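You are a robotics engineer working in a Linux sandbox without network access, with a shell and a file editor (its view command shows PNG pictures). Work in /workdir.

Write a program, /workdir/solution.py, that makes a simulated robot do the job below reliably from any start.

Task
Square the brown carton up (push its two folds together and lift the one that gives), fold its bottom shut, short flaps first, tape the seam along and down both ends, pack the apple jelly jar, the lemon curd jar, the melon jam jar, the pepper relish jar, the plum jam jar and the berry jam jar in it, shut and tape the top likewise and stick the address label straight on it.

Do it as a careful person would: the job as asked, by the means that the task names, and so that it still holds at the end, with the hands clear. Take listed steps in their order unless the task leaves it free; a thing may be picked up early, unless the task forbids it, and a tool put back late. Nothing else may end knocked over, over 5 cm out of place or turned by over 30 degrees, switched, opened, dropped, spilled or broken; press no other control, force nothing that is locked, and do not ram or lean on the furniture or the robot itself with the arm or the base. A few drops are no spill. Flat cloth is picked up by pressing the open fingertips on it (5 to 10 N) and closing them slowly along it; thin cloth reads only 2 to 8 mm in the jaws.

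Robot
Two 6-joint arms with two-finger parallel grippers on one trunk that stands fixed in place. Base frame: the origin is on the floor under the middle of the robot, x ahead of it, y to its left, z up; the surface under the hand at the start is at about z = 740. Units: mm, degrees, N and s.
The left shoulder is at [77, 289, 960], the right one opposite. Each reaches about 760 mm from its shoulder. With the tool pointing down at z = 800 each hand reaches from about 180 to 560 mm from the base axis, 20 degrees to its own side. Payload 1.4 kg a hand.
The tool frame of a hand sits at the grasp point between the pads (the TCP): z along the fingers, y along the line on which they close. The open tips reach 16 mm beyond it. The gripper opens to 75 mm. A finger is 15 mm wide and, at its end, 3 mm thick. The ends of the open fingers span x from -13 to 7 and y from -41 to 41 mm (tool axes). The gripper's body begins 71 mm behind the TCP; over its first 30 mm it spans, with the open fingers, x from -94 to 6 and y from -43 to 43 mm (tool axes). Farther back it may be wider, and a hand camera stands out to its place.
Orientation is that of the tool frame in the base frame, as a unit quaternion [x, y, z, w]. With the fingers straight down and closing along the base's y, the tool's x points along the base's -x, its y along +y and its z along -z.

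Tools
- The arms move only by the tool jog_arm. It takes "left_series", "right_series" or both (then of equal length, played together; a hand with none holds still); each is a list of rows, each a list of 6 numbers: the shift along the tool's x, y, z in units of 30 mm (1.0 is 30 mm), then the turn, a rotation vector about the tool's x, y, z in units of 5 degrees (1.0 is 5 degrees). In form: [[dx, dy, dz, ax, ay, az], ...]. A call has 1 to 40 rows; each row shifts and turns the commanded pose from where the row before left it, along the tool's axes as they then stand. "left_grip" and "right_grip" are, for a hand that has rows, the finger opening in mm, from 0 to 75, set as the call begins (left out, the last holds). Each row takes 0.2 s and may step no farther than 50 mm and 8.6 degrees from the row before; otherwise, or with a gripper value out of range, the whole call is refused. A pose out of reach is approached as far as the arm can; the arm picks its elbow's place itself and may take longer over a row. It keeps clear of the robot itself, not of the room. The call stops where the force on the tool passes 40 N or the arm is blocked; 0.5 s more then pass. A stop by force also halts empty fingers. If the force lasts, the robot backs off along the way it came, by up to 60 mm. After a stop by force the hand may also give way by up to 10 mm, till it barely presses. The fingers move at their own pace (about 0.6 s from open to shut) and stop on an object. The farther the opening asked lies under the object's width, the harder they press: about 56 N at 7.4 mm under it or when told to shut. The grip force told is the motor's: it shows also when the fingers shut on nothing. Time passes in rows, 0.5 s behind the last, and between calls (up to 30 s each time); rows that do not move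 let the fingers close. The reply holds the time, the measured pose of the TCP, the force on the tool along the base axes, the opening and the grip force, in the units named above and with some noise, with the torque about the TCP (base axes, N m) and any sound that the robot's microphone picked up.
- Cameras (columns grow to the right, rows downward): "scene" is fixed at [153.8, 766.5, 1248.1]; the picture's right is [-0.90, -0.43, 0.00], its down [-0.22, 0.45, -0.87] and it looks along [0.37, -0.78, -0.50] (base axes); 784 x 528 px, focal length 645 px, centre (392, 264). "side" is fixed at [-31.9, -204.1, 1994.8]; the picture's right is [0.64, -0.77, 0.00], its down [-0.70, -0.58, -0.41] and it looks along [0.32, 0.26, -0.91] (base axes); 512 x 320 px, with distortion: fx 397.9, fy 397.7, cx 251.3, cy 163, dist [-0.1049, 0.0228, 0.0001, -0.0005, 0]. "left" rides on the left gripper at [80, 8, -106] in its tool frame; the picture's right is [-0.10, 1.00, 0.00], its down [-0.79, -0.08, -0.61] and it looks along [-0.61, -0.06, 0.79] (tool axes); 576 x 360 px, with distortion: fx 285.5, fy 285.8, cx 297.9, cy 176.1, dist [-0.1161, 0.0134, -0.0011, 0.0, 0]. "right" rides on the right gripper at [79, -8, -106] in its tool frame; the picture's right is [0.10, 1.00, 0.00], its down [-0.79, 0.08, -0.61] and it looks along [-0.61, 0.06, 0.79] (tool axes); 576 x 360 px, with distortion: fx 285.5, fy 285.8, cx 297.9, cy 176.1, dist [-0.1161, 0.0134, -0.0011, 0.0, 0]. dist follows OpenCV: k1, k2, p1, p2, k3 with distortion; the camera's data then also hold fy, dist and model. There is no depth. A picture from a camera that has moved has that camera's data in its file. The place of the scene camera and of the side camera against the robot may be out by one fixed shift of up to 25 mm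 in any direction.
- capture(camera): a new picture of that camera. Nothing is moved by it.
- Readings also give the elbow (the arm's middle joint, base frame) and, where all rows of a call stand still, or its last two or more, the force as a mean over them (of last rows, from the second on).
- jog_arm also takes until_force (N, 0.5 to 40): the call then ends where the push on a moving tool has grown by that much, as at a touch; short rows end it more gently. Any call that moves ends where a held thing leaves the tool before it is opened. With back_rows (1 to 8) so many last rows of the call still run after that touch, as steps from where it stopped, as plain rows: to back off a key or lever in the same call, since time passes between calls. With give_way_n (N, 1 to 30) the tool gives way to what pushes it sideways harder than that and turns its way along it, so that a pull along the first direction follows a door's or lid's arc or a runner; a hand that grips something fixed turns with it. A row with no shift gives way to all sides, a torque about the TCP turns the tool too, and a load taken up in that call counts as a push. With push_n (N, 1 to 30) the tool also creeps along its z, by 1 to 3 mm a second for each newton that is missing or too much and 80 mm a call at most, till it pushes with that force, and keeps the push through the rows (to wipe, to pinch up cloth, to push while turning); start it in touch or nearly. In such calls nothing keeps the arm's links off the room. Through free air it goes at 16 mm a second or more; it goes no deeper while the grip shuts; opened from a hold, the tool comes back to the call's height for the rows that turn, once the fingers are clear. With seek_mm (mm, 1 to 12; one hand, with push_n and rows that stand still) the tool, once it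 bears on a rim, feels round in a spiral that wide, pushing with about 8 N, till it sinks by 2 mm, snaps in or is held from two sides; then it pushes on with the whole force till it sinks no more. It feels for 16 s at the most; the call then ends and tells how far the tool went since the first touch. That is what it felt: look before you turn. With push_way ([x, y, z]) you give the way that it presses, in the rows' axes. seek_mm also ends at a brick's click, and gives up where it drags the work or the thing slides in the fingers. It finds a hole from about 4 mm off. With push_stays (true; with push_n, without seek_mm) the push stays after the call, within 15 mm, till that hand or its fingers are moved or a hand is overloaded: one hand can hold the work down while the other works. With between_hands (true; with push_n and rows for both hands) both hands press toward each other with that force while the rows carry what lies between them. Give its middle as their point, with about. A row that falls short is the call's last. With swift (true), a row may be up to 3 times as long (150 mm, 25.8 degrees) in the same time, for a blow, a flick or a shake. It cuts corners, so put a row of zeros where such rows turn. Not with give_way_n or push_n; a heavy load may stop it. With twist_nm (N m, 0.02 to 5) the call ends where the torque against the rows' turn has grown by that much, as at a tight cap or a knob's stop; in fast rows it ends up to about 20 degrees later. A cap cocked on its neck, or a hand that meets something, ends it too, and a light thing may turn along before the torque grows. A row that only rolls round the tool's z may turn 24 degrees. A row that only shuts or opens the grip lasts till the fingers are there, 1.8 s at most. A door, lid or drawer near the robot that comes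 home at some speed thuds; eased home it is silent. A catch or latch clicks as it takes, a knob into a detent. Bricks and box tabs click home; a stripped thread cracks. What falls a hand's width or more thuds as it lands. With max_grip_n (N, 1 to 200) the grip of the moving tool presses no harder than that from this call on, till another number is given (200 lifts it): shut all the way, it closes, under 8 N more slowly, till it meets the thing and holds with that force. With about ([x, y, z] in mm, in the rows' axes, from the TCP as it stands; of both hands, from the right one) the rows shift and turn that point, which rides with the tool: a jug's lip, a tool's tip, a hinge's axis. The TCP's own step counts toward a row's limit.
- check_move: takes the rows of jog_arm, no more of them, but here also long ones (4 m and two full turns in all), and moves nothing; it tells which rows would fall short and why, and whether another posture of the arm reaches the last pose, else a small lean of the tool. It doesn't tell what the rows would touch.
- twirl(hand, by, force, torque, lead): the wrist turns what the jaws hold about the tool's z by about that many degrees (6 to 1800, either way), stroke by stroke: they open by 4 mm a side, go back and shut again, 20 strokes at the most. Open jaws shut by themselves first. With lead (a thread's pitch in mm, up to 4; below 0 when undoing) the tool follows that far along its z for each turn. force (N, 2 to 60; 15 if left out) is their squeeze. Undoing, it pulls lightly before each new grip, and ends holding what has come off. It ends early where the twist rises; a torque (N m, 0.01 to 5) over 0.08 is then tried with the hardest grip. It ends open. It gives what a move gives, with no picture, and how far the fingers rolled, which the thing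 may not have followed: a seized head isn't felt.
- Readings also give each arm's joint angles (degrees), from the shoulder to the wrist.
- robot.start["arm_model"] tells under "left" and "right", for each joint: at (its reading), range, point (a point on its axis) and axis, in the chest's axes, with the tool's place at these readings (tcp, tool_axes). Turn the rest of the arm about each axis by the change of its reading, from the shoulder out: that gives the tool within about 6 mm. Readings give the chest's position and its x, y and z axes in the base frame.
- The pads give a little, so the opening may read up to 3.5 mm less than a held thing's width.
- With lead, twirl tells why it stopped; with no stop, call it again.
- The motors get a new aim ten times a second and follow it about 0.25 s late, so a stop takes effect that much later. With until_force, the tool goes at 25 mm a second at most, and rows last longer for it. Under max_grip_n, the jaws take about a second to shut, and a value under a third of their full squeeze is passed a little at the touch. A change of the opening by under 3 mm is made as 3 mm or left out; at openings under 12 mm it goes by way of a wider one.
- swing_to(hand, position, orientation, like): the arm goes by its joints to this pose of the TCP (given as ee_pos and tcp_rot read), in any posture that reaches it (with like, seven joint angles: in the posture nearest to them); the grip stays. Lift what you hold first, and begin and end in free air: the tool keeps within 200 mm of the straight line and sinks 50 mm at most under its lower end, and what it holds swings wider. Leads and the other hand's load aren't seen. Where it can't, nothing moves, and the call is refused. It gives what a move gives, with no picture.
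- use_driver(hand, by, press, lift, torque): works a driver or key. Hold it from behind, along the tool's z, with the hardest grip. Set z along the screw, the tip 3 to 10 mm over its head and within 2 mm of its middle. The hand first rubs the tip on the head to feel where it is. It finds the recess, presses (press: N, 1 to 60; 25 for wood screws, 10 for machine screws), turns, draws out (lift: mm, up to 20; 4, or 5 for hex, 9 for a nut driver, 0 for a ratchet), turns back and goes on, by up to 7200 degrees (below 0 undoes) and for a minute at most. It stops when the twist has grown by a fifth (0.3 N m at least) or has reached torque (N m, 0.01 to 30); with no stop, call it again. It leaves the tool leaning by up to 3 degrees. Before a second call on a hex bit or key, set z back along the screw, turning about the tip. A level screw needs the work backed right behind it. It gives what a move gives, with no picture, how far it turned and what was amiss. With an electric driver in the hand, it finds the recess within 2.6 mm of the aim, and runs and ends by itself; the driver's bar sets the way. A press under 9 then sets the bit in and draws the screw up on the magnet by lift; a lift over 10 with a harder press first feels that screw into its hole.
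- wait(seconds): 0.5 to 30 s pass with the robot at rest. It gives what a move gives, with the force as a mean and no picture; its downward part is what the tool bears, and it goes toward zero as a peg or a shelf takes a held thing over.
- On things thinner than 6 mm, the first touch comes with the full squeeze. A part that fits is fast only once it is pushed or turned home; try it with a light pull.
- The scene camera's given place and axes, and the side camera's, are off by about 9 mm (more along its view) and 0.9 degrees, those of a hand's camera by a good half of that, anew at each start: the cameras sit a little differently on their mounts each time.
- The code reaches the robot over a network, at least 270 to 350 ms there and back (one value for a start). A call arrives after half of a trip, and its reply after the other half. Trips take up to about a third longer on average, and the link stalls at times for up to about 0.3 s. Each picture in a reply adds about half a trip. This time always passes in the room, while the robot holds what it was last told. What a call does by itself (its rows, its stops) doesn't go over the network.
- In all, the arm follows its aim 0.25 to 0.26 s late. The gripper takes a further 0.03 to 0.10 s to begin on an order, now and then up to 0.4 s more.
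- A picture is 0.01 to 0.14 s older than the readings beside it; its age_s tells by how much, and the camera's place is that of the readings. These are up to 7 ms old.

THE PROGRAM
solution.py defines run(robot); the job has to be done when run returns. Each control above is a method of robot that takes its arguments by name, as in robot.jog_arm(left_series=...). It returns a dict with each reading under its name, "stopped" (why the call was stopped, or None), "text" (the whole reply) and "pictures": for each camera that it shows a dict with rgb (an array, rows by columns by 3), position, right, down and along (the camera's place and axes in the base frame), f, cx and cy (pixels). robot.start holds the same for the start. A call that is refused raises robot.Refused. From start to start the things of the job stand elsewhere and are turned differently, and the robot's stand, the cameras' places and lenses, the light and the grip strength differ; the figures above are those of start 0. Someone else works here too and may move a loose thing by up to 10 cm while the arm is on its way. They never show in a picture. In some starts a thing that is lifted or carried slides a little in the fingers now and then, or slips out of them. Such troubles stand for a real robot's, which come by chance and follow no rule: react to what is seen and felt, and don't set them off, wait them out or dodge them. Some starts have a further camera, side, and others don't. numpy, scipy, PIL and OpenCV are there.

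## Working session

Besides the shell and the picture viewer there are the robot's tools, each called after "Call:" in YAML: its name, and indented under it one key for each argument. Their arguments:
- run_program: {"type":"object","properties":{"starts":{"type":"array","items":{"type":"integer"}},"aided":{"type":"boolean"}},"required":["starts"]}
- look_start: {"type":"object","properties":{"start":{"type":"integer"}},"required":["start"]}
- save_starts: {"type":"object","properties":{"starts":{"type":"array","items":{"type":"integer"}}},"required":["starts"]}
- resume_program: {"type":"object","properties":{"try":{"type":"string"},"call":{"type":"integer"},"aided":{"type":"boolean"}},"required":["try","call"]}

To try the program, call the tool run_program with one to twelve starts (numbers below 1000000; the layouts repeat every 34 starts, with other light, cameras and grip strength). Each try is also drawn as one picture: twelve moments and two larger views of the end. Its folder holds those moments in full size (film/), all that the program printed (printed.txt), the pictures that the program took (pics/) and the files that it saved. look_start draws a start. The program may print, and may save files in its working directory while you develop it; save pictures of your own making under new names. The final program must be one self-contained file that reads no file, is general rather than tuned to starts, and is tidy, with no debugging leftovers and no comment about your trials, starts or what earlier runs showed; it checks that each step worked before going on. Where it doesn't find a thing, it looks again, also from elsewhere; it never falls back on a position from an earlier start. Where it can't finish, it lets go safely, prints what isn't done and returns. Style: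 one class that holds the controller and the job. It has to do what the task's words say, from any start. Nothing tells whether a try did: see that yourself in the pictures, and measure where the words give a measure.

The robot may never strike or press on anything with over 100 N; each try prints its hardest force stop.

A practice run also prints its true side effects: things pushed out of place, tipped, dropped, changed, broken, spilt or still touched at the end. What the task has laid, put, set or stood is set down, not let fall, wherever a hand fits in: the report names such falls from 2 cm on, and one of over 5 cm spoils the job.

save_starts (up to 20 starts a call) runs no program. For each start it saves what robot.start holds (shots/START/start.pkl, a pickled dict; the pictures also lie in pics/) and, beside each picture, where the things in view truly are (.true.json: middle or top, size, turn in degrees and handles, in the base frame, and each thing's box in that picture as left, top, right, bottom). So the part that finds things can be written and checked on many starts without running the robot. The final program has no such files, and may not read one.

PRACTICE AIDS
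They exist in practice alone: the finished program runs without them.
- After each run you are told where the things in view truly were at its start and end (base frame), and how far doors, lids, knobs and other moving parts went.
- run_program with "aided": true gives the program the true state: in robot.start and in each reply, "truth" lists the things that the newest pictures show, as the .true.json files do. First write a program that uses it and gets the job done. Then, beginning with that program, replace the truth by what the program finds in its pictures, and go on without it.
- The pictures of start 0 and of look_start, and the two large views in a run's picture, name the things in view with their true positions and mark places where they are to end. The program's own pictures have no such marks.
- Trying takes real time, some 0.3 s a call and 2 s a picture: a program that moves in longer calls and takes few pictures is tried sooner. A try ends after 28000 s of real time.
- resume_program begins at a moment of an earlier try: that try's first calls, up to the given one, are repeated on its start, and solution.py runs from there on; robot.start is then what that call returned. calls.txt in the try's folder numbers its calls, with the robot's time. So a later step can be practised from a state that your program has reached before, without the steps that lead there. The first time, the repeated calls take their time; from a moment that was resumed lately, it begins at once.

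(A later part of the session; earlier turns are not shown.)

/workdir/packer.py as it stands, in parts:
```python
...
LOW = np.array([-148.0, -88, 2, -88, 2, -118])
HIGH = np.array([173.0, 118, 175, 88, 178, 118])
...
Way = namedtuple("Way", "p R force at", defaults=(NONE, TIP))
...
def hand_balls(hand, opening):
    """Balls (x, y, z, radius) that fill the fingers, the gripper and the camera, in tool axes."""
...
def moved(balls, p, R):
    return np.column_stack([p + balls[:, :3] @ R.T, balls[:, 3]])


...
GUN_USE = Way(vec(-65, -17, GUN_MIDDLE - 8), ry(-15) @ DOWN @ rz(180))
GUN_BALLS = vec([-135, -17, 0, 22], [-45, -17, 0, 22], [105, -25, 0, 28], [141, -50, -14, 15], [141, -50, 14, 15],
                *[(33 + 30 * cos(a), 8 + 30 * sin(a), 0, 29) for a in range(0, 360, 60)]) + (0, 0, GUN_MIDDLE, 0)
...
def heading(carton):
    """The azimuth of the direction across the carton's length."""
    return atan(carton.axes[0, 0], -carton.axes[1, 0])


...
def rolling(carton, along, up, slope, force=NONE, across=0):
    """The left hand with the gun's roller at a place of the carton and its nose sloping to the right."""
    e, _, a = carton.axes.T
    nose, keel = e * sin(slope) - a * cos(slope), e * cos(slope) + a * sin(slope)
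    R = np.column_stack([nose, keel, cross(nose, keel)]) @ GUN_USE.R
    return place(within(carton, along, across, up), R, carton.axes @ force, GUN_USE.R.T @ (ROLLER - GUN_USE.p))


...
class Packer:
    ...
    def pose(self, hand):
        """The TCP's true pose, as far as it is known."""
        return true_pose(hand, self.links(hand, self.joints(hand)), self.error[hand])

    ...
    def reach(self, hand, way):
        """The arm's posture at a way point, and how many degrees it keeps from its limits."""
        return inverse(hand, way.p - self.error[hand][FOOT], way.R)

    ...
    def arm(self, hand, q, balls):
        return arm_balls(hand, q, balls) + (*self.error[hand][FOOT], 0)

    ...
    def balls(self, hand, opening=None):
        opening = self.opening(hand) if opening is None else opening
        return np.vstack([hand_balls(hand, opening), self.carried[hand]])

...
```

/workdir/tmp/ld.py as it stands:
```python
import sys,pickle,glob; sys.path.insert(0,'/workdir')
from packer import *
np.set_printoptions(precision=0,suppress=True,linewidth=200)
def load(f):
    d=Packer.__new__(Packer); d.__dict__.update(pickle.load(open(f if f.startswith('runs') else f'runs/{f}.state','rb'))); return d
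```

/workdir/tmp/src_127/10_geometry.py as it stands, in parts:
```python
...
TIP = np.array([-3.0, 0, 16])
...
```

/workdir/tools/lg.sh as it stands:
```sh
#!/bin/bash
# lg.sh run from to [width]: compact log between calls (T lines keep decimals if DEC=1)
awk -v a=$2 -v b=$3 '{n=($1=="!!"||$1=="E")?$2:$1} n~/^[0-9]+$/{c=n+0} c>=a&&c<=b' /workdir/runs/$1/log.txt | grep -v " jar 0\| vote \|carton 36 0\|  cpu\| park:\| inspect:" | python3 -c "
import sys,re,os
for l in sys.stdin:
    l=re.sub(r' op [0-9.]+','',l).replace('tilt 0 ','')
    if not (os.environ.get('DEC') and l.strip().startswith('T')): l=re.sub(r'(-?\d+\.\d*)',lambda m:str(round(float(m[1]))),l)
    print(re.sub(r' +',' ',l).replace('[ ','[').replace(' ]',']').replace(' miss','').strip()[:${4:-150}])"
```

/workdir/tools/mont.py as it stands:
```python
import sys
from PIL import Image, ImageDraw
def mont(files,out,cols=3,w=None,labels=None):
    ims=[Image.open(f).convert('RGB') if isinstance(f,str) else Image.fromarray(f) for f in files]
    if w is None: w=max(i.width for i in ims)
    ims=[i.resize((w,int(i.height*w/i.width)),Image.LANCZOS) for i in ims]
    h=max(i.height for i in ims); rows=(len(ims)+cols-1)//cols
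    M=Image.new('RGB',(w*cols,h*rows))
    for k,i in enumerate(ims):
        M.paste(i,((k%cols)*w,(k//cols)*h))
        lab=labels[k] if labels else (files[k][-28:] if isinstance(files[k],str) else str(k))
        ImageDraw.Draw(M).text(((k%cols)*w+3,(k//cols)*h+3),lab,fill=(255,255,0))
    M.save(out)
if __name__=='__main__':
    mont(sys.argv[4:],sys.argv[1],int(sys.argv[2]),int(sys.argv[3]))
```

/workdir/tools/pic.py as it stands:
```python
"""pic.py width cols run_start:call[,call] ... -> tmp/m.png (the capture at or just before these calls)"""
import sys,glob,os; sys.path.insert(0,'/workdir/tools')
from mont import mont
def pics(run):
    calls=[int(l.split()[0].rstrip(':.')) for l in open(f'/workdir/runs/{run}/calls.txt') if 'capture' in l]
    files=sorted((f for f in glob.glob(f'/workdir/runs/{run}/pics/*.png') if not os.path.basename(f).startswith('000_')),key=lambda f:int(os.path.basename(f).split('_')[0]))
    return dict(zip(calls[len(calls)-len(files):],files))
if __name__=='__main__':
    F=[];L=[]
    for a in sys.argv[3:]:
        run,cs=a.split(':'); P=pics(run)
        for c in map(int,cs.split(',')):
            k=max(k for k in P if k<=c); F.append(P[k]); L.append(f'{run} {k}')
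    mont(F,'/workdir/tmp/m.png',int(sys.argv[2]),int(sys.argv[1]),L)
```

```bash
cd /workdir; cat > tmp/t2.py <<'E'
import sys,glob; sys.path.insert(0,'/workdir/tmp')
from ld import *
for f in sorted(glob.glob('runs/12[67]_start*/16.state')+glob.glob('runs/12[67]_start*/8.state')):
    s=load(f); c=s.carton; g=GUN_USE
    s.carried['left']=moved(GUN_BALLS, -g.R.T @ g.p, g.R.T)
    R=s.arm('right',s.reach('right',Way(*s.pose('right')))[0],hand_balls('right',44)); out=[]
    for st in ((-150,105,18),(-20,88,18),(-20,65,18),(-88,65,18)):
        w=rolling(c,*st); q,m=s.reach('left',w); L=s.arm('left',q,s.balls('left',22))
        D=cdist(L[:,:3],R[:,:3])-L[:,3:4]-R[:,3]; i,j=np.unravel_index(D.argmin(),D.shape)
        out.append(f'm{m:.0f}/j{np.argmin(np.minimum(q-LOW,HIGH-q))+1} gap{D.min():.0f}({i},{j})')
    print(f[5:-6].ljust(16),c.centre,round(heading(c)),*out[1:3], q, len(L),len(R))
E
python tmp/t2.py; tools/lg.sh 127_start61 833 935 160 | grep -E "locate|TROUBLE|release|take " | cut -c1-110
```

```text
126_start11/16   [419.  49. 794.] -2 m50/j3 gap31(35,22) m47/j3 gap27(35,16) [ 25. -21. 134.  -8. 108.  23.] 54 43
126_start11/8    [400. -48. 866.] 2 m34/j5 gap31(35,22) m37/j5 gap27(35,16) [ 47. -12. 110.  12. 133.  32.] 54 43
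126_start13/16   [433.  58. 794.] 1 m50/j3 gap30(35,23) m46/j3 gap27(35,17) [ 24. -22. 135.  -8. 109.  24.] 54 43
126_start13/8    [380. -13. 866.] 1 m39/j5 gap30(35,22) m39/j5 gap27(35,16) [ 45. -22. 118.  13. 130.  31.] 54 43
126_start14/16   [410.  77. 794.] -1 m47/j3 gap30(35,23) m42/j3 gap27(35,17) [ 20. -27. 138.  -6. 104.  22.] 54 43
126_start14/8    [395. -51. 866.] 2 m35/j5 gap31(35,23) m37/j5 gap27(35,17) [ 48. -13. 111.  12. 134.  33.] 54 43
126_start15/16   [424.  57. 794.] 0 m50/j3 gap32(35,22) m46/j3 gap29(35,16) [ 24. -20. 135. -10. 109.  24.] 54 43
126_start15/8    [437. -42. 866.] 2 m33/j5 gap33(35,22) m36/j5 gap31(35,16) [ 41.  -7. 108.   7. 126.  29.] 54 43
126_start16/16   [429.  49. 794.] 0 m50/j3 gap32(35,22) m47/j3 gap29(35,17) [ 25. -21. 134.  -8. 109.  24.] 54 43
126_start16/8    [394. -49. 866.] 0 m36/j5 gap32(35,23) m39/j5 gap29(35,17) [ 47. -14. 112.  11. 130.  31.] 54 43
126_start19/8    [391. -69. 866.] 0 m34/j5 gap33(35,22) m37/j5 gap30(35,16) [ 50. -10. 110.  11. 134.  33.] 54 43
126_start22/16   [422.  71. 794.] 1 m50/j3 gap31(35,22) m45/j3 gap28(35,16) [ 21. -24. 136.  -7. 106.  23.] 54 43
126_start22/8    [394. -36. 866.] 1 m36/j5 gap31(35,22) m39/j5 gap28(35,16) [ 45. -15. 113.  11. 129.  31.] 54 43
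126_start23/16   [412.  73. 794.] 1 m50/j3 gap30(35,22) m45/j3 gap26(35,16) [ 22. -24. 136.  -7. 108.  23.] 54 43
126_start23/8    [385. -36. 866.] 1 m36/j5 gap31(35,22) m39/j5 gap29(35,16) [ 46. -15. 112.  12. 130.  31.] 54 43
126_start6/16    [429.  52. 794.] -1 m49/j3 gap32(35,22) m49/j3 gap29(35,16) [ 23. -18. 132.  -9. 107.  23.] 54 43
126_start6/8     [398. -63. 866.] 0 m33/j5 gap35(35,22) m36/j5 gap31(35,16) [ 47.  -9. 107.  10. 131.  31.] 54 43
126_start8/16    [402.  85. 794.] 1 m46/j3 gap30(35,22) m42/j3 gap27(35,17) [ 19. -28. 138.  -5. 104.  22.] 54 43
126_start8/8     [442. -51. 866.] -1 m32/j5 gap31(35,23) m35/j5 gap27(35,17) [ 39.  -5. 105.   7. 123.  28.] 54 43
127_start37/16   [425.  66. 794.] -1 m49/j3 gap32(35,22) m45/j3 gap29(35,17) [ 20. -21. 136. -10. 104.  22.] 54 43
127_start37/8    [399. -48. 866.] 4 m35/j5 gap31(35,22) m37/j5 gap29(35,16) [ 47. -13. 112.  11. 135.  33.] 54 43
127_start53/8    [405. -55. 866.] 1 m34/j5 gap31(35,22) m37/j5 gap28(35,16) [ 47. -11. 109.  11. 131.  31.] 54 43
127_start58/16   [407.  89. 794.] 1 m45/j3 gap29(35,22) m40/j3 gap26(35,16) [ 19. -29. 140.  -6. 105.  23.] 54 43
127_start58/8    [454. -21. 866.] 5 m34/j5 gap30(35,22) m36/j5 gap27(35,16) [ 38.  -8. 108.   8. 127.  30.] 54 43
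127_start59/16   [410.  71. 794.] 1 m49/j3 gap32(35,22) m45/j3 gap29(35,16) [ 23. -25. 136.  -7. 108.  23.] 54 43
127_start59/8    [409. -51. 866.] 2 m33/j5 gap33(35,22) m36/j5 gap30(35,16) [ 45.  -9. 108.  10. 130.  31.] 54 43
127_start61/16   [403.  68. 794.] -3 m45/j3 gap30(35,23) m41/j3 gap27(35,17) [ 21. -28. 139.  -7. 103.  22.] 54 43
127_start61/8    [380. -52. 866.] 1 m36/j5 gap32(35,23) m36/j5 gap29(35,17) [ 50. -16. 113.  12. 135.  33.] 54 43
127_start62/16   [404.  56. 794.] -2 m49/j3 gap31(35,22) m44/j3 gap28(35,16) [ 25. -25. 137.  -7. 108.  23.] 54 43
127_start62/8    [364. -45. 866.] 2 m34/j5 gap31(35,22) m34/j5 gap28(35,16) [ 53. -17. 114.  15. 137.  35.] 54 43
127_start63/8    [413. -26. 866.] 3 m36/j5 gap31(35,22) m39/j5 gap28(35,16) [ 41. -12. 112.   8. 128.  30.] 54 43
127_start64/16   [426.  58. 794.] 0 m50/j3 gap33(35,22) m45/j3 gap29(35,16) [ 24. -22. 136.  -9. 108.  23.] 54 43
127_start64/8    [377. -48. 866.] 1 m36/j5 gap33(35,22) m36/j5 gap30(35,16) [ 51. -16. 114.  13. 135.  33.] 54 43
127_start65/16   [412.  71. 794.] -2 m47/j3 gap30(35,22) m43/j3 gap27(35,16) [ 20. -24. 138.  -9. 103.  22.] 54 43
127_start65/8    [402. -53. 866.] 1 m35/j5 gap34(35,22) m38/j5 gap31(35,17) [ 46. -11. 111.   9. 130.  31.] 54 43
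127_start66/16   [422.  55. 794.] -2 m50/j3 gap30(35,23) m45/j3 gap27(35,17) [ 24. -24. 135.  -7. 106.  23.] 54 43
127_start66/8    [382. -28. 866.] 3 m35/j5 gap31(35,23) m35/j5 gap27(35,17) [ 50. -19. 114.  16. 136.  34.] 54 43
127_start67/16   [412.  75. 794.] 0 m48/j3 gap29(35,22) m43/j3 gap26(35,16) [ 21. -25. 137.  -8. 105.  23.] 54 43
127_start67/8    [398. -23. 866.] 3 m37/j5 gap31(35,23) m39/j5 gap28(35,17) [ 44. -16. 114.  11. 131.  31.] 54 43
835 locate gun 36 True [465 462 -30] moved [8 1 0] err [5 -4 0]
839 locate gun 24 False [465 462 -30] moved [0 0 0] err [5 -4 0]
842 locate gun 36 True [464 463 -31] moved [-2 1 0] err [4 -4 0]
845 locate gun 24 True [485 451 -31] moved [21 -11 0] err [25 -15 0]
849 locate gun 24 True [466 466 -28] moved [-19 14 2] err [6 -1 2]
853 locate gun 24 True [488 456 -28] moved [22 -10 1] err [28 -11 3]
856 locate gun 24 True [467 466 -27] moved [-21 10 0] err [7 0 3]
856 TROUBLE put the tape gun back the gun does not stay in its place
860 release:1533 l [424 466 826] [-3 -2 -2]
862 release:1533 r [318 -345 980] [-1 0 1]
867 locate gun 36 True [464 464 -29] moved [-3 -2 -2] err [4 -3 1]
871 locate gun 24 True [486 451 -30] moved [22 -12 -1] err [26 -15 0]
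875 locate gun 24 True [484 454 -30] moved [-3 2 0] err [23 -13 1]
877 take left gun 22 [1 2 -1]
883 release:1533 l [426 412 750] [0 1 1]
887 locate gun 36 True [459 435 7] moved [-23 0 0] err [0 1 1]
891 locate gun 24 True [434 430 6] moved [-25 -5 -1] err [-25 -4 -1]
893 locate gun 24 True [425 431 7] moved [-9 1 1] err [-34 -3 0]
895 take left gun 22 [-2 -2 -1]
902 release:1533 l [426 410 749] [0 -1 0]
906 locate gun 36 True [518 441 7] moved [36 6 0] err [0 2 1]
911 locate gun 24 False [518 441 7] moved [0 0 0] err [0 2 1]
914 locate gun 36 True [518 442 7] moved [0 1 0] err [-1 2 1]
917 locate gun 24 True [493 436 6] moved [-24 -6 -1] err [-25 -4 0]
919 locate gun 24 True [490 437 7] moved [-3 1 1] err [-28 -3 1]
922 take left gun 22 [-2 0 -2]
928 release:1533 l [427 412 752] [1 2 2]
929 TROUBLE put the tape gun back the gun does not go back to its place
933 release:1533 l [428 411 831] [-1 0 0]
935 release:1533 r [317 -346 966] [0 0 -3]
```

```bash
cd /workdir; cat > tmp/t3.py <<'E'
import sys,glob; sys.path.insert(0,'/workdir/tmp')
from ld import *
np.set_printoptions(precision=1)
s=load('127_start66/16'); c=s.carton
for st in ((-220,110,15),(-150,105,18),(-20,88,18)):
    w=rolling(c,*st); q,m=s.reach('left',w); print(w.p, w.p+w.R@TIP, q, m)
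print(s.error['left'], s.trim)
E
python tmp/t3.py; sed -n '/^def inverse/,/^def /p' src/10_geometry.py src/20_model.py; ls runs/127_start66/film; grep -A3 -E "^ +69[2-8] " runs/127_start66/log.txt | cut -c1-200 | head -30
```

```text
[ 439.3  295.6 1111.6] [ 455.5  294.7 1110.4] [ -5.5 -27.6 126.5   5.9  78.7  12.5] 48.513931689902634
[ 437.   236.5 1105.2] [ 453.2  235.5 1104.1] [  8.8 -27.9 128.5   3.6  91.8  19.1] 46.46908807065219
[ 432.1  106.6 1088.2] [ 448.3  105.6 1087.1] [ 37.6 -16.3 124.8  -2.  119.6  26.9] 50.23838649976737
[-0.8 -0.4  0.1  3.3 -1.3 -0.7 11.4  2.1 -2.3  0.7 -0.5  0.  -2.3  2.6  5.2 -0.2 -0.4  0.4] {'left': array([-0. ,  0.3, -0.3, -0.1, -0.4, -0.2]), 'right': array([-0.3,  0.2, -0.6,  0.4, -0.1, -0.2])}
def inverse(hand, p, R):
    """Joint angles for a pose, and how many degrees are left to the nearest limit."""
    s = SIDE[hand]
    w = p - R @ HAND_OFFSET - shoulder(hand)
    azimuth = atan(w[1], w[0])
    R1 = rz(azimuth)
    z = R1.T @ R[:, 2]
    yaw = np.degrees(np.arcsin(np.clip(z[1], -1, 1)))
    pitch = wrap(atan(-z[2], z[0]) - 60) + 60
    out = np.hypot(w[0], w[1]) - 20 - WRIST_LINK * cos(pitch)
    up = w[2] + WRIST_LINK * sin(pitch)
    a, b = UPPER_ARM, np.linalg.norm(FOREARM)
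    beyond = np.hypot(out, up) - a - b
    d = np.clip(np.hypot(out, up), 20, a + b - 1e-6)
    q2 = atan(out, up) - np.degrees(np.arccos(np.clip((a * a + d * d - b * b) / (2 * a * d), -1, 1)))
    bend = 180 - np.degrees(np.arccos(np.clip((a * a + b * b - d * d) / (2 * a * b), -1, 1)))
    q3 = bend + atan(FOREARM[2], FOREARM[0])
    M = (R1 @ ry(pitch) @ rz(yaw)).T @ R @ FLANGE.T
    q = vec(-s * azimuth, q2, q3, pitch - q2 - q3 + 90, 90 + s * yaw, -s * atan(M[2, 1], M[1, 1]))
    stretch = (bend - 10) / 2 if beyond < 0 else -5 - beyond
    return q, min((q - LOW).min(), (HIGH - q).min(), stretch)


def torques(hand, q, force, at):
00_0s.png
01_105s.png
02_301s.png
03_650s.png
04_842s.png
05_1066s.png
06_1321s.png
07_1522s.png
08_1653s.png
09_1836s.png
10_1855s.png
11_1894s.png
       692 tack:2078 l [427.6 275.4 900.6] miss [-2.9  0.5 -2.9] op 21.8
       693 tack:2079 l [417.5  75.  874.4] miss [-5.4 -0.  -7.1] op 21.8
   !! 694 stopped in row 3 (left hand): the arm was blocked; the commanded pose is now the measured one []
   694 TROUBLE tack the top stopped in row 3 (left hand): the arm was blocked; the commanded pose is now the measured one
     at ['tack:2079', 'go:1123', 'settle:1118', 'play:1085']
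   T trouble [420.   54.5 791.7] yaw -0.9 tilt 0 corner 87.4 bt=86.9 ft=83.6 rb=89.7 rt=89.8
   J lem[-72. -39. -22.] app[-73.  34. -22.] ber[ 68. -30. -23.] pep[ 71.  46. -23.] mel[ -8. -37. -25.] plu[ -6.  37. -27.]
       698 put_back:2250 l [ 447.   103.6 1077.3] miss [ 2.4 -1.1  4.6] op 21.8
   699 TROUBLE tack the top row 15 steps farther than a row can; nothing moved
     at ['put_back:2252', 'bring_down:1545', 'travel:1217', 'play:1074']
   T trouble [419.9  54.5 791.8] yaw -0.9 tilt 0 corner 87.4 bt=84.2 ft=76.7 rb=89.7 rt=89.6
```

```bash
cd /workdir; python tools/pic.py 784 2 127_start66:695,699; ls runs/127_start66/pics | tail -22 | head -8
```

```text
721_scene.json
721_scene.png
729_scene.json
729_scene.png
734_left.json
734_left.png
741_scene.json
741_scene.png
```

View /workdir/tmp/m.png

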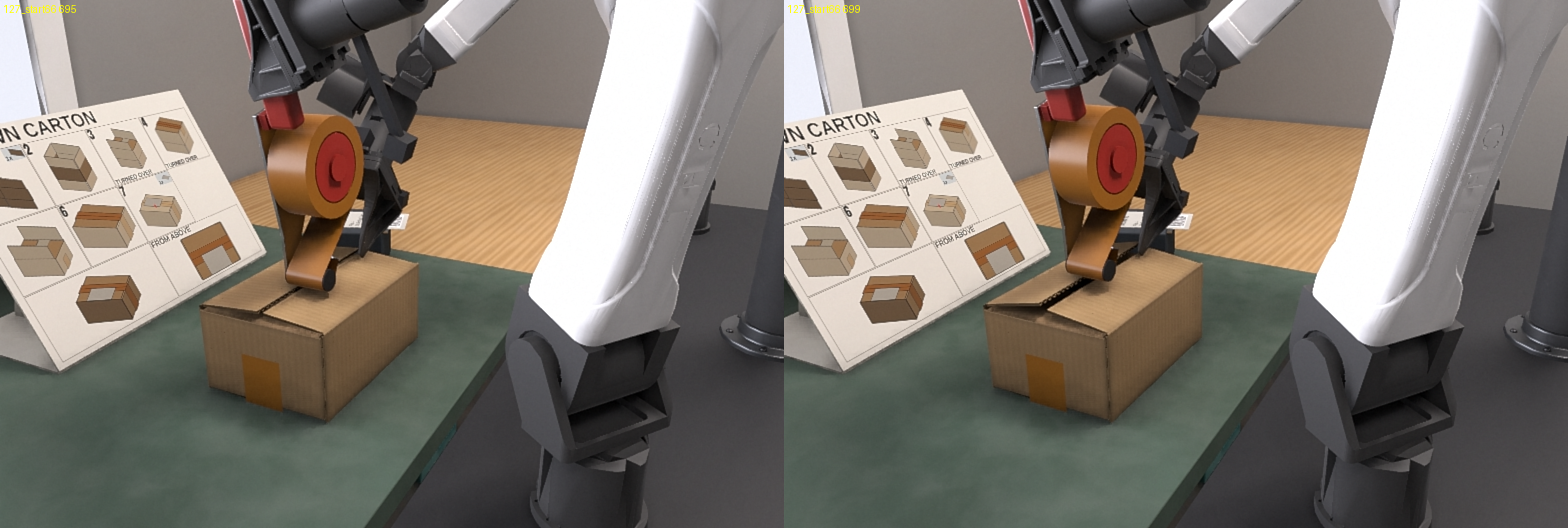

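```bash
cd /workdir; wc -l src/*.py; cat src/50_seeing.py src/55_watching.py
```

```text
   185 src/10_geometry.py
    28 src/20_model.py
   101 src/30_shapes.py
   124 src/33_things.py
   249 src/36_vision.py
    24 src/38_kinds.py
   240 src/39_poses.py
   270 src/40_motion.py
   240 src/50_seeing.py
    58 src/55_watching.py
   168 src/60_jars.py
    71 src/62_placing.py
   131 src/65_opening.py
   232 src/70_shutting.py
    97 src/75_turning.py
    71 src/80_job.py
  2289 total

    # ------------------------------------------------------------ seeing

    def view_of(self, camera, picture):
        """A picture as a view; a hand's camera is placed by the arm's joints."""
        rgb, f, centre = rectified(picture, self.gains[camera])
        p, R = camera_pose(picture)
        arms = np.vstack([self.arm_now(hand) for hand in HANDS])
        if camera in HANDS:
            seat, seat_axes = self.seat[camera]
            state = self.links(camera, inverse(camera, p - R @ seat_axes.T @ seat, R @ seat_axes.T)[0])
        else:
            state = (p, R)
        view = self.located(View(camera, rgb, p, R, f, centre, arms, state, {}), self.error)
        if camera in HANDS:
            own = moved(self.balls(camera), *true_pose(camera, state, self.error[camera]))
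            arms = np.vstack([own, self.arm_now(OTHER[camera])])
        return view._replace(arms=arms[np.linalg.norm(arms[:, :3] - view.p, axis=1) > arms[:, 3] + 32])

    def located(self, view, error):
        """A view with its camera where the errors put it."""
        if view.camera in HANDS:
            (p, R), (seat, seat_axes) = true_pose(view.camera, view.state, error[view.camera]), self.seat[view.camera]
            mount = error[view.camera][MOUNT]
            return view._replace(p=p + R @ (seat + mount[:3]), R=R @ turn(mount[3:]) @ seat_axes)
        (p, R), off = view.state, error[view.camera]
        return view._replace(p=p + off[:3], R=turn(off[3:]) @ R)

    def look(self, *cameras):
        return [self.view_of(c, self.robot.capture(camera=c)["pictures"][c]) for c in cameras]

    def viewpoints(self, hand, target, distances):
        """Free way points from which a hand's camera sees a target past the fingers, with their postures."""
        seat, seat_axes = self.seat[hand]
        sight, clearance = seat_axes @ unit(vec(0, -0.2, 1)), self.clearance(hand)
        for azimuth, tilt, roll, distance in product(range(-180, 180, 20), (0.01, 15, 30, 45), range(-180, 180, 30), distances):
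            R = lean(azimuth, tilt, roll)
            way = Way(target - R @ (seat + sight * distance), R)
            if (R @ sight)[2] < -0.65:
                q, margin = self.reach(hand, way)
                if margin > 8 and clearance(q) > CLEAR:
                    yield way, q

    def park(self, *hands):
        for hand in hands:
            self.travel(hand, self.parking[hand])

    def choose_parking(self, scene):
        """Places for idle hands from which they hide little of the table from the scene camera."""
        spots = vec(*product(range(300, 601, 50), range(-200, 301, 50), (760, 860)))
        for hand in HANDS:
            ways = [Way(shoulder(hand) + rz(azimuth * SIDE[hand]) @ vec(out, 0, up), lean(azimuth * SIDE[hand], tilt))
                    for azimuth in (10, 30, 50, 75) for out, up, tilt in ((260, 30, 0), (300, 110, 25), (320, 220, 55))]
            seen = [visible(scene._replace(arms=self.arm(hand, self.reach(hand, way)[0], self.balls(hand))), spots).mean()
                    for way in ways]
            self.parking[hand] = ways[np.argmax(seen + np.linspace(0.05, 0, len(ways)))]

    def tour(self, hand, target, count):
        """Pictures of a target from postures that differ as much as may be."""
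        ways, postures = zip(*self.viewpoints(hand, target, (290, 360, 440)))
        postures = np.array(postures) * (1.5, 1.5, 1.5, 1, 1, 0.5)
        chosen = [np.linalg.norm(postures - postures.mean(0), axis=1).argmin()]
        while len(chosen) < count:
            chosen.append(np.linalg.norm(postures[:, None] - postures[chosen], axis=2).min(1).argmax())
        views, last = [], chosen[0]
        while chosen:
            last = chosen.pop(np.linalg.norm(postures[chosen] - postures[last], axis=1).argmin())
            self.travel(hand, ways[last], grip=75)
            self.rest(hand)
            views += self.look(hand)
        self.park(hand)
        return views

    def inspect(self, hand, target, distance=330, rank=0):
        """A picture of a target, from above if that can be had; rank picks other viewpoints."""
        now = self.posture(hand)
        sight = self.seat[hand][1][:, 2]
        ways = sorted(self.viewpoints(hand, target, (distance, 1.25 * distance, 1.6 * distance)), key=lambda w:
                      np.linalg.norm(w[1] - now) / 2 + 150 * (w[0].R @ sight)[2] + np.linalg.norm(w[0].p - target) / 3)
        if not ways:
            return []
        self.travel(hand, ways[rank * 7 % len(ways)][0])
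        self.rest(hand)
        return self.look(hand)

    # ------------------------------------------------------------ finding things

    def candidates(self, name, views, near, reach, step, turns=(0,), count=1):
        """The likeliest places (x, y, yaw) of a thing around a place, each with its score."""
        shape, tone, _ = KINDS[name]
        found = peaks(*search(views, tone, placed(shape, *near),
                              vec(*near[:2], TABLE + 40), reach, step, turns), count)
        return [(near + change, score) for change, score in found]

    def refined(self, name, views, rough):
        """A thing's place fitted to its edges, and the share of them that was found."""
        shape, tone, _ = KINDS[name]
        points = placed(shape, *rough).points
        views = sorted(views, key=lambda v: -visible(v, points).mean() * unit(v.p - points[0])[2] / np.linalg.norm(v.p - points[0]))
        return fit(views[:6], tone, lambda v: placed(shape, *v), rough,
                   (10, 10, 0 if name in JAR_HUES else 5), (6, 4, 3), slack=1.5)

    def find(self, name, views, near, reach, turns=(0,), step=6, least=0.3):
        """Look for a thing in pictures and note its place; False if it is not there."""
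        for rough, score in self.candidates(name, views, near, reach, step, turns):
            where, share = self.refined(name, views, rough)
            self.note(name, score, share)
            if score > least and share > least / 1.5:
                self.places[name] = slits_to_the_left(views, where) if name == "flat" else where
                return True
        return False

    def find_jars(self, views, near, reach):
        """Look for jars, told apart by their lids; gives the places of those seen."""
        seen, others = {}, self.obstacles(["table", "clutter", "flat", "carton", "gun", *JAR_HUES])
        for rough, score in self.candidates("apple jelly", views, vec(*near[:2], 0), reach, 4, count=9):
            where, share = self.refined("apple jelly", views, rough)
            lid = colours_at(views, np.vstack([circle(vec(*where[:2], JAR_TOP - down), radius).points
                                               for radius, down in ((20, 0), (24, 4))]))
            self.note('jar', score, share)
            if score > 0.2 and share > 0.3 and len(lid) and block_gap(vec([*where[:2], TABLE + 20, 3]), others) > 0:
                votes = {name: hue_share(lid, hue) for name, hue in JAR_HUES.items()}
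                name = max(votes, key=votes.get)
                self.note('vote', name, votes[name])
                if votes[name] > 0.45:
                    seen.setdefault(name, where)
        return seen

    # ------------------------------------------------------------ calibrating

    def flat_edges(self, view):
        """The flat carton's edges in a picture whose camera may be some degrees out."""
        tone, rough = lit_card_tone, self.places["flat"]
        start = [*self.candidates("flat", [view], rough, 70, 10, np.arange(-15, 16, 3)), (rough, 0)][0][0]

        def model(v):
            return posed(FLAT_OUTLINE._replace(points=FLAT_OUTLINE.points - Z * TABLE),
                         vec(v[0], v[1], TABLE + v[3]), turn((v[4], v[5], 0)) @ rz(v[2]))
        values, share = fit([view], tone, model, np.r_[start, NONE], (25, 25, 4, 15, 3, 3), (16, 10, 6, 4, 3), 0)
        return [(view, {"flat": snap(view, tone, model(values), 3)})] if share > 0.5 else []

    def edges_in(self, views, names, reach):
        """For each view the edges near where these things are expected."""
        shapes = {name: placed(KINDS[name].shape, *self.places[name]) for name in names}
        return [(view, {name: snap(self.located(view, self.error), KINDS[name].tone, shapes[name], reach)
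                        for name in names}) for view in views]

    def bundle(self, sightings, tips):
        """Fit the errors of arms and cameras, and the things' places, to the edges and fingertips seen."""
        names = list(sightings[0][1])
        start = {**self.error, **{name: self.places[name] for name in names}}
        ends = np.cumsum([len(part) for part in start.values()])[:-1]

        def misses(values):
            trial = dict(zip(start, np.split(values, ends)))
            points = {name: KINDS[name].shape.points @ rz(trial[name][2]).T + (*trial[name][:2], 0) for name in names}
            out = []
            for view, edges in sightings:
                view = self.located(view, trial)
                out += [misfit(view, points[name], edges[name]) / 3 for name in names]
            for hand, (view, pixels) in tips.items():
                p, R = true_pose(hand, view.state, trial[hand])
                out += [(project(self.located(view, trial), p + FINGERS[:, 0, 1] @ R.T) - pixels).ravel() / 3] * 20
            return np.concatenate(out)
        values = np.concatenate(list(start.values()))
        mean = np.concatenate([part * (name in names) for name, part in start.items()])
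        spread = np.concatenate([ARM_SPREAD, ARM_SPREAD, SCENE_SPREAD] + [(90, 90, 20 * (name not in JAR_HUES)) for name in names])
        for scale in (1.5, 0.5, 0.25):
            values = adjust(misses, values, mean, spread, scale, rounds=1)
        for name, part in zip(start, np.split(values, ends)):
            (self.places if name in names else self.error)[name] = part
        self.way = {hand: Way(*self.pose(hand)) for hand in HANDS}
        return np.mean(np.abs(misses(values)) < 0.5)

    def calibrate(self, views, rough):
        """Find the arms' errors and the flat carton from the hands' pictures of it; gives the fingertips' pixels."""
        found = self.candidates("flat", views[::2], rough, 120, 20, np.arange(-90, 90, 7.5))
        self.require(found, "the flat carton is not to be seen")
        self.places["flat"] = found[0][0]
        tips = {}
        for hand in HANDS:
            own = [view for view in views if view.camera == hand]
            expected = project(own[0]._replace(p=self.seat[hand][0], R=self.seat[hand][1]), FINGERS)
            tips[hand] = own[0], np.array([edges[0, 1] + finger_shift(own, edges) for edges in expected])
        sightings = sum((self.flat_edges(view) for view in views), [])
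        self.require(len(sightings) > len(views) / 2, "the flat carton's edges are not clear")
        self.bundle(sightings, tips)
        self.places["flat"] = slits_to_the_left([self.located(view, self.error) for view in views], self.places["flat"])
        self.require(self.bundle(self.edges_in(views, ["flat"], 6), tips) > 0.7, "the pictures of the carton disagree")
        return tips

    def align_scene(self, scene, names):
        """Shift the scene camera so that it sees things about where the hands found them."""
        scene = self.located(scene, self.error)
        results = [search([scene], KINDS[name].tone, placed(KINDS[name].shape, *self.places[name]),
                          vec(*self.places[name][:2], TABLE), 72, 6) for name in names]
        total = sum(ndimage.maximum_filter(score, (1, 3, 3)) + score for score, _ in results)
        self.error["scene"][:2] -= results[0][1].reshape(-1, 3)[total.argmax(), :2]

    def tours(self):
        """Both hands' pictures of the flat carton, taken while it lay still."""
        for _ in range(3):
            before = self.look("scene")[0]
            found = self.candidates("flat", [before], vec(450, 130, 0), (220, 240), 20, np.arange(-90, 90, 7.5))
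            self.require(found, "the flat carton is not to be seen")
            rough = found[0][0]
            views = [view for hand in HANDS for view in self.tour(hand, vec(rough[0], rough[1] + 30 * SIDE[hand] - 30, TABLE), 9)]
            after = self.look("scene")[0]
            spots = vec(*product(range(-240, 241, 4), range(-240, 241, 4), [TABLE + 10])) + (*rough[:2], 0)
            pixels = project(after, spots[visible(after, spots)])
            if np.mean(abs(tone_at(after, lit_card_tone, pixels) - tone_at(before, lit_card_tone, pixels)) > 0.6) < 0.012:
                return views, after, rough
        raise self.Failed("the carton does not lie still")

    def survey(self):
        """Calibrate arms and cameras and find everything on the table."""
        self.choose_parking(self.view_of("scene", self.robot.start["pictures"]["scene"]))
        self.park(*HANDS)
        views, scene, rough = self.tours()
        tips = self.calibrate(views, rough)
        views = [self.located(view, self.error) for view in views]
        turns = np.arange(-40, 41, 8)
        for rank in range(4):
            for hand, targets in (("right", ((340, -170), (600, -140))), ("left", ((640, 40), (490, 420)))):
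                views += sum((self.inspect(hand, vec(*target, TABLE + 40), rank=rank) for target in targets), [])
                self.park(hand)
            self.find("table edge", views, vec(270, 0, 0), (150, 0), least=0.1)
            self.find("leaflet", views, vec(770, 130, 0), (180, 200), turns[2:-2], 14)
            self.find("gun", views, vec(520, 430, 0), (220, 200), turns, 12)
            self.find("label", views, vec(640, -150, 0), (200, 180), turns, 8)
            self.places.update(self.find_jars(views, (500, -50), 340))
            missing = sorted(KINDS.keys() - self.places.keys() - {"stuck label"})
            if not missing:
                break
        self.require(not missing, "not found: " + ", ".join(missing))
        names = ["flat", "gun", "label", *JAR_HUES]
        self.align_scene(scene, names)
        for reach in (7, 3):
            self.bundle(self.edges_in(views + [scene], names, reach), tips)
        del self.places["clutter"]

    # ------------------------------------------------------------ following things

    def locate(self, name, views, reach):
        """Look for a thing near where it was; False if it is not there."""
        if name in JAR_HUES:
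            seen = self.find_jars(views, self.places[name], reach)
            self.places[name] = seen.get(name, self.places[name])
            return name in seen
        turns = np.arange(-8, 9, 4) if reach < 50 else np.arange(-88, 89, 8)
        return self.find(name, views, self.places[name], reach, turns, 6 if reach < 50 else 12)

    def seek(self, hand, name):
        """Find a thing again, from more and more places."""
        views = []
        for rank in range(4):
            views += self.inspect(hand, vec(*self.places[name][:2], TABLE + 30), rank=rank)
            if any(self.locate(name, views, reach) for reach in (36, 144, 144 + 48 * rank)):
                return
        raise self.Failed(f"cannot find the {name}")

    def approach(self, hand, name, hover, opening):
        """Bring a hand to hover(place) of a thing, and see from there that the thing is still in that place."""
        for attempt in range(5):
            before = self.places[name]
            self.travel(hand, hover(before), grip=opening, exact=True)
            if not self.locate(name, self.look(hand), 24):
                self.seek(hand, name)
                if attempt and np.linalg.norm(self.places[name][:2] - before[:2]) < 5:
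                    return self.travel(hand, hover(self.places[name]), exact=True)
            elif np.linalg.norm(self.places[name][:2] - before[:2]) < 12:
                return
        raise self.Failed(f"the {name} does not stay in its place")

    def fitted(self, views, guess, reach):
        """The carton fitted to its outline in pictures, and the share of the outline that was found."""
        shape, turns = block_shape(carton_blocks(guess)), np.arange(-12, 13, 4) * (1 + reach // 60)
        for shift, _ in peaks(*search(views, card_tone, shape, guess.centre, reach, reach / 6, turns), 1):
            guess = changed(guess, np.r_[shift, np.zeros(5)])
        spread = np.r_[10, 10, 4, 1.5 if guess.corner > 80 else 6, np.where(guess.upper > 0, 8, 4)]
        change, share = fit(views, card_tone, lambda v: block_shape(carton_blocks(changed(guess, v))),
                            np.zeros(8), spread, (14, 9, 6, 4, 3))
        return changed(guess, change), share

    def track(self, hand, *others):
        """Look at the opened carton with a free hand, and note how it stands: about as it is
        thought to, or as one of the other guesses."""
        views = []
        for rank in range(3):
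            views += self.inspect(hand, self.carton.centre, rank=rank) + self.look("scene")[rank > 0:]
            for reach in (36, 120):
                carton, share = max((self.fitted(views, guess, reach) for guess in (self.carton, *others)),
                                    key=lambda result: result[1])
                self.note("carton", reach, share)
                if share > 0.5 - 0.04 * rank:
                    self.carton = carton
                    return
        raise self.Failed("cannot make out how the carton stands")
```

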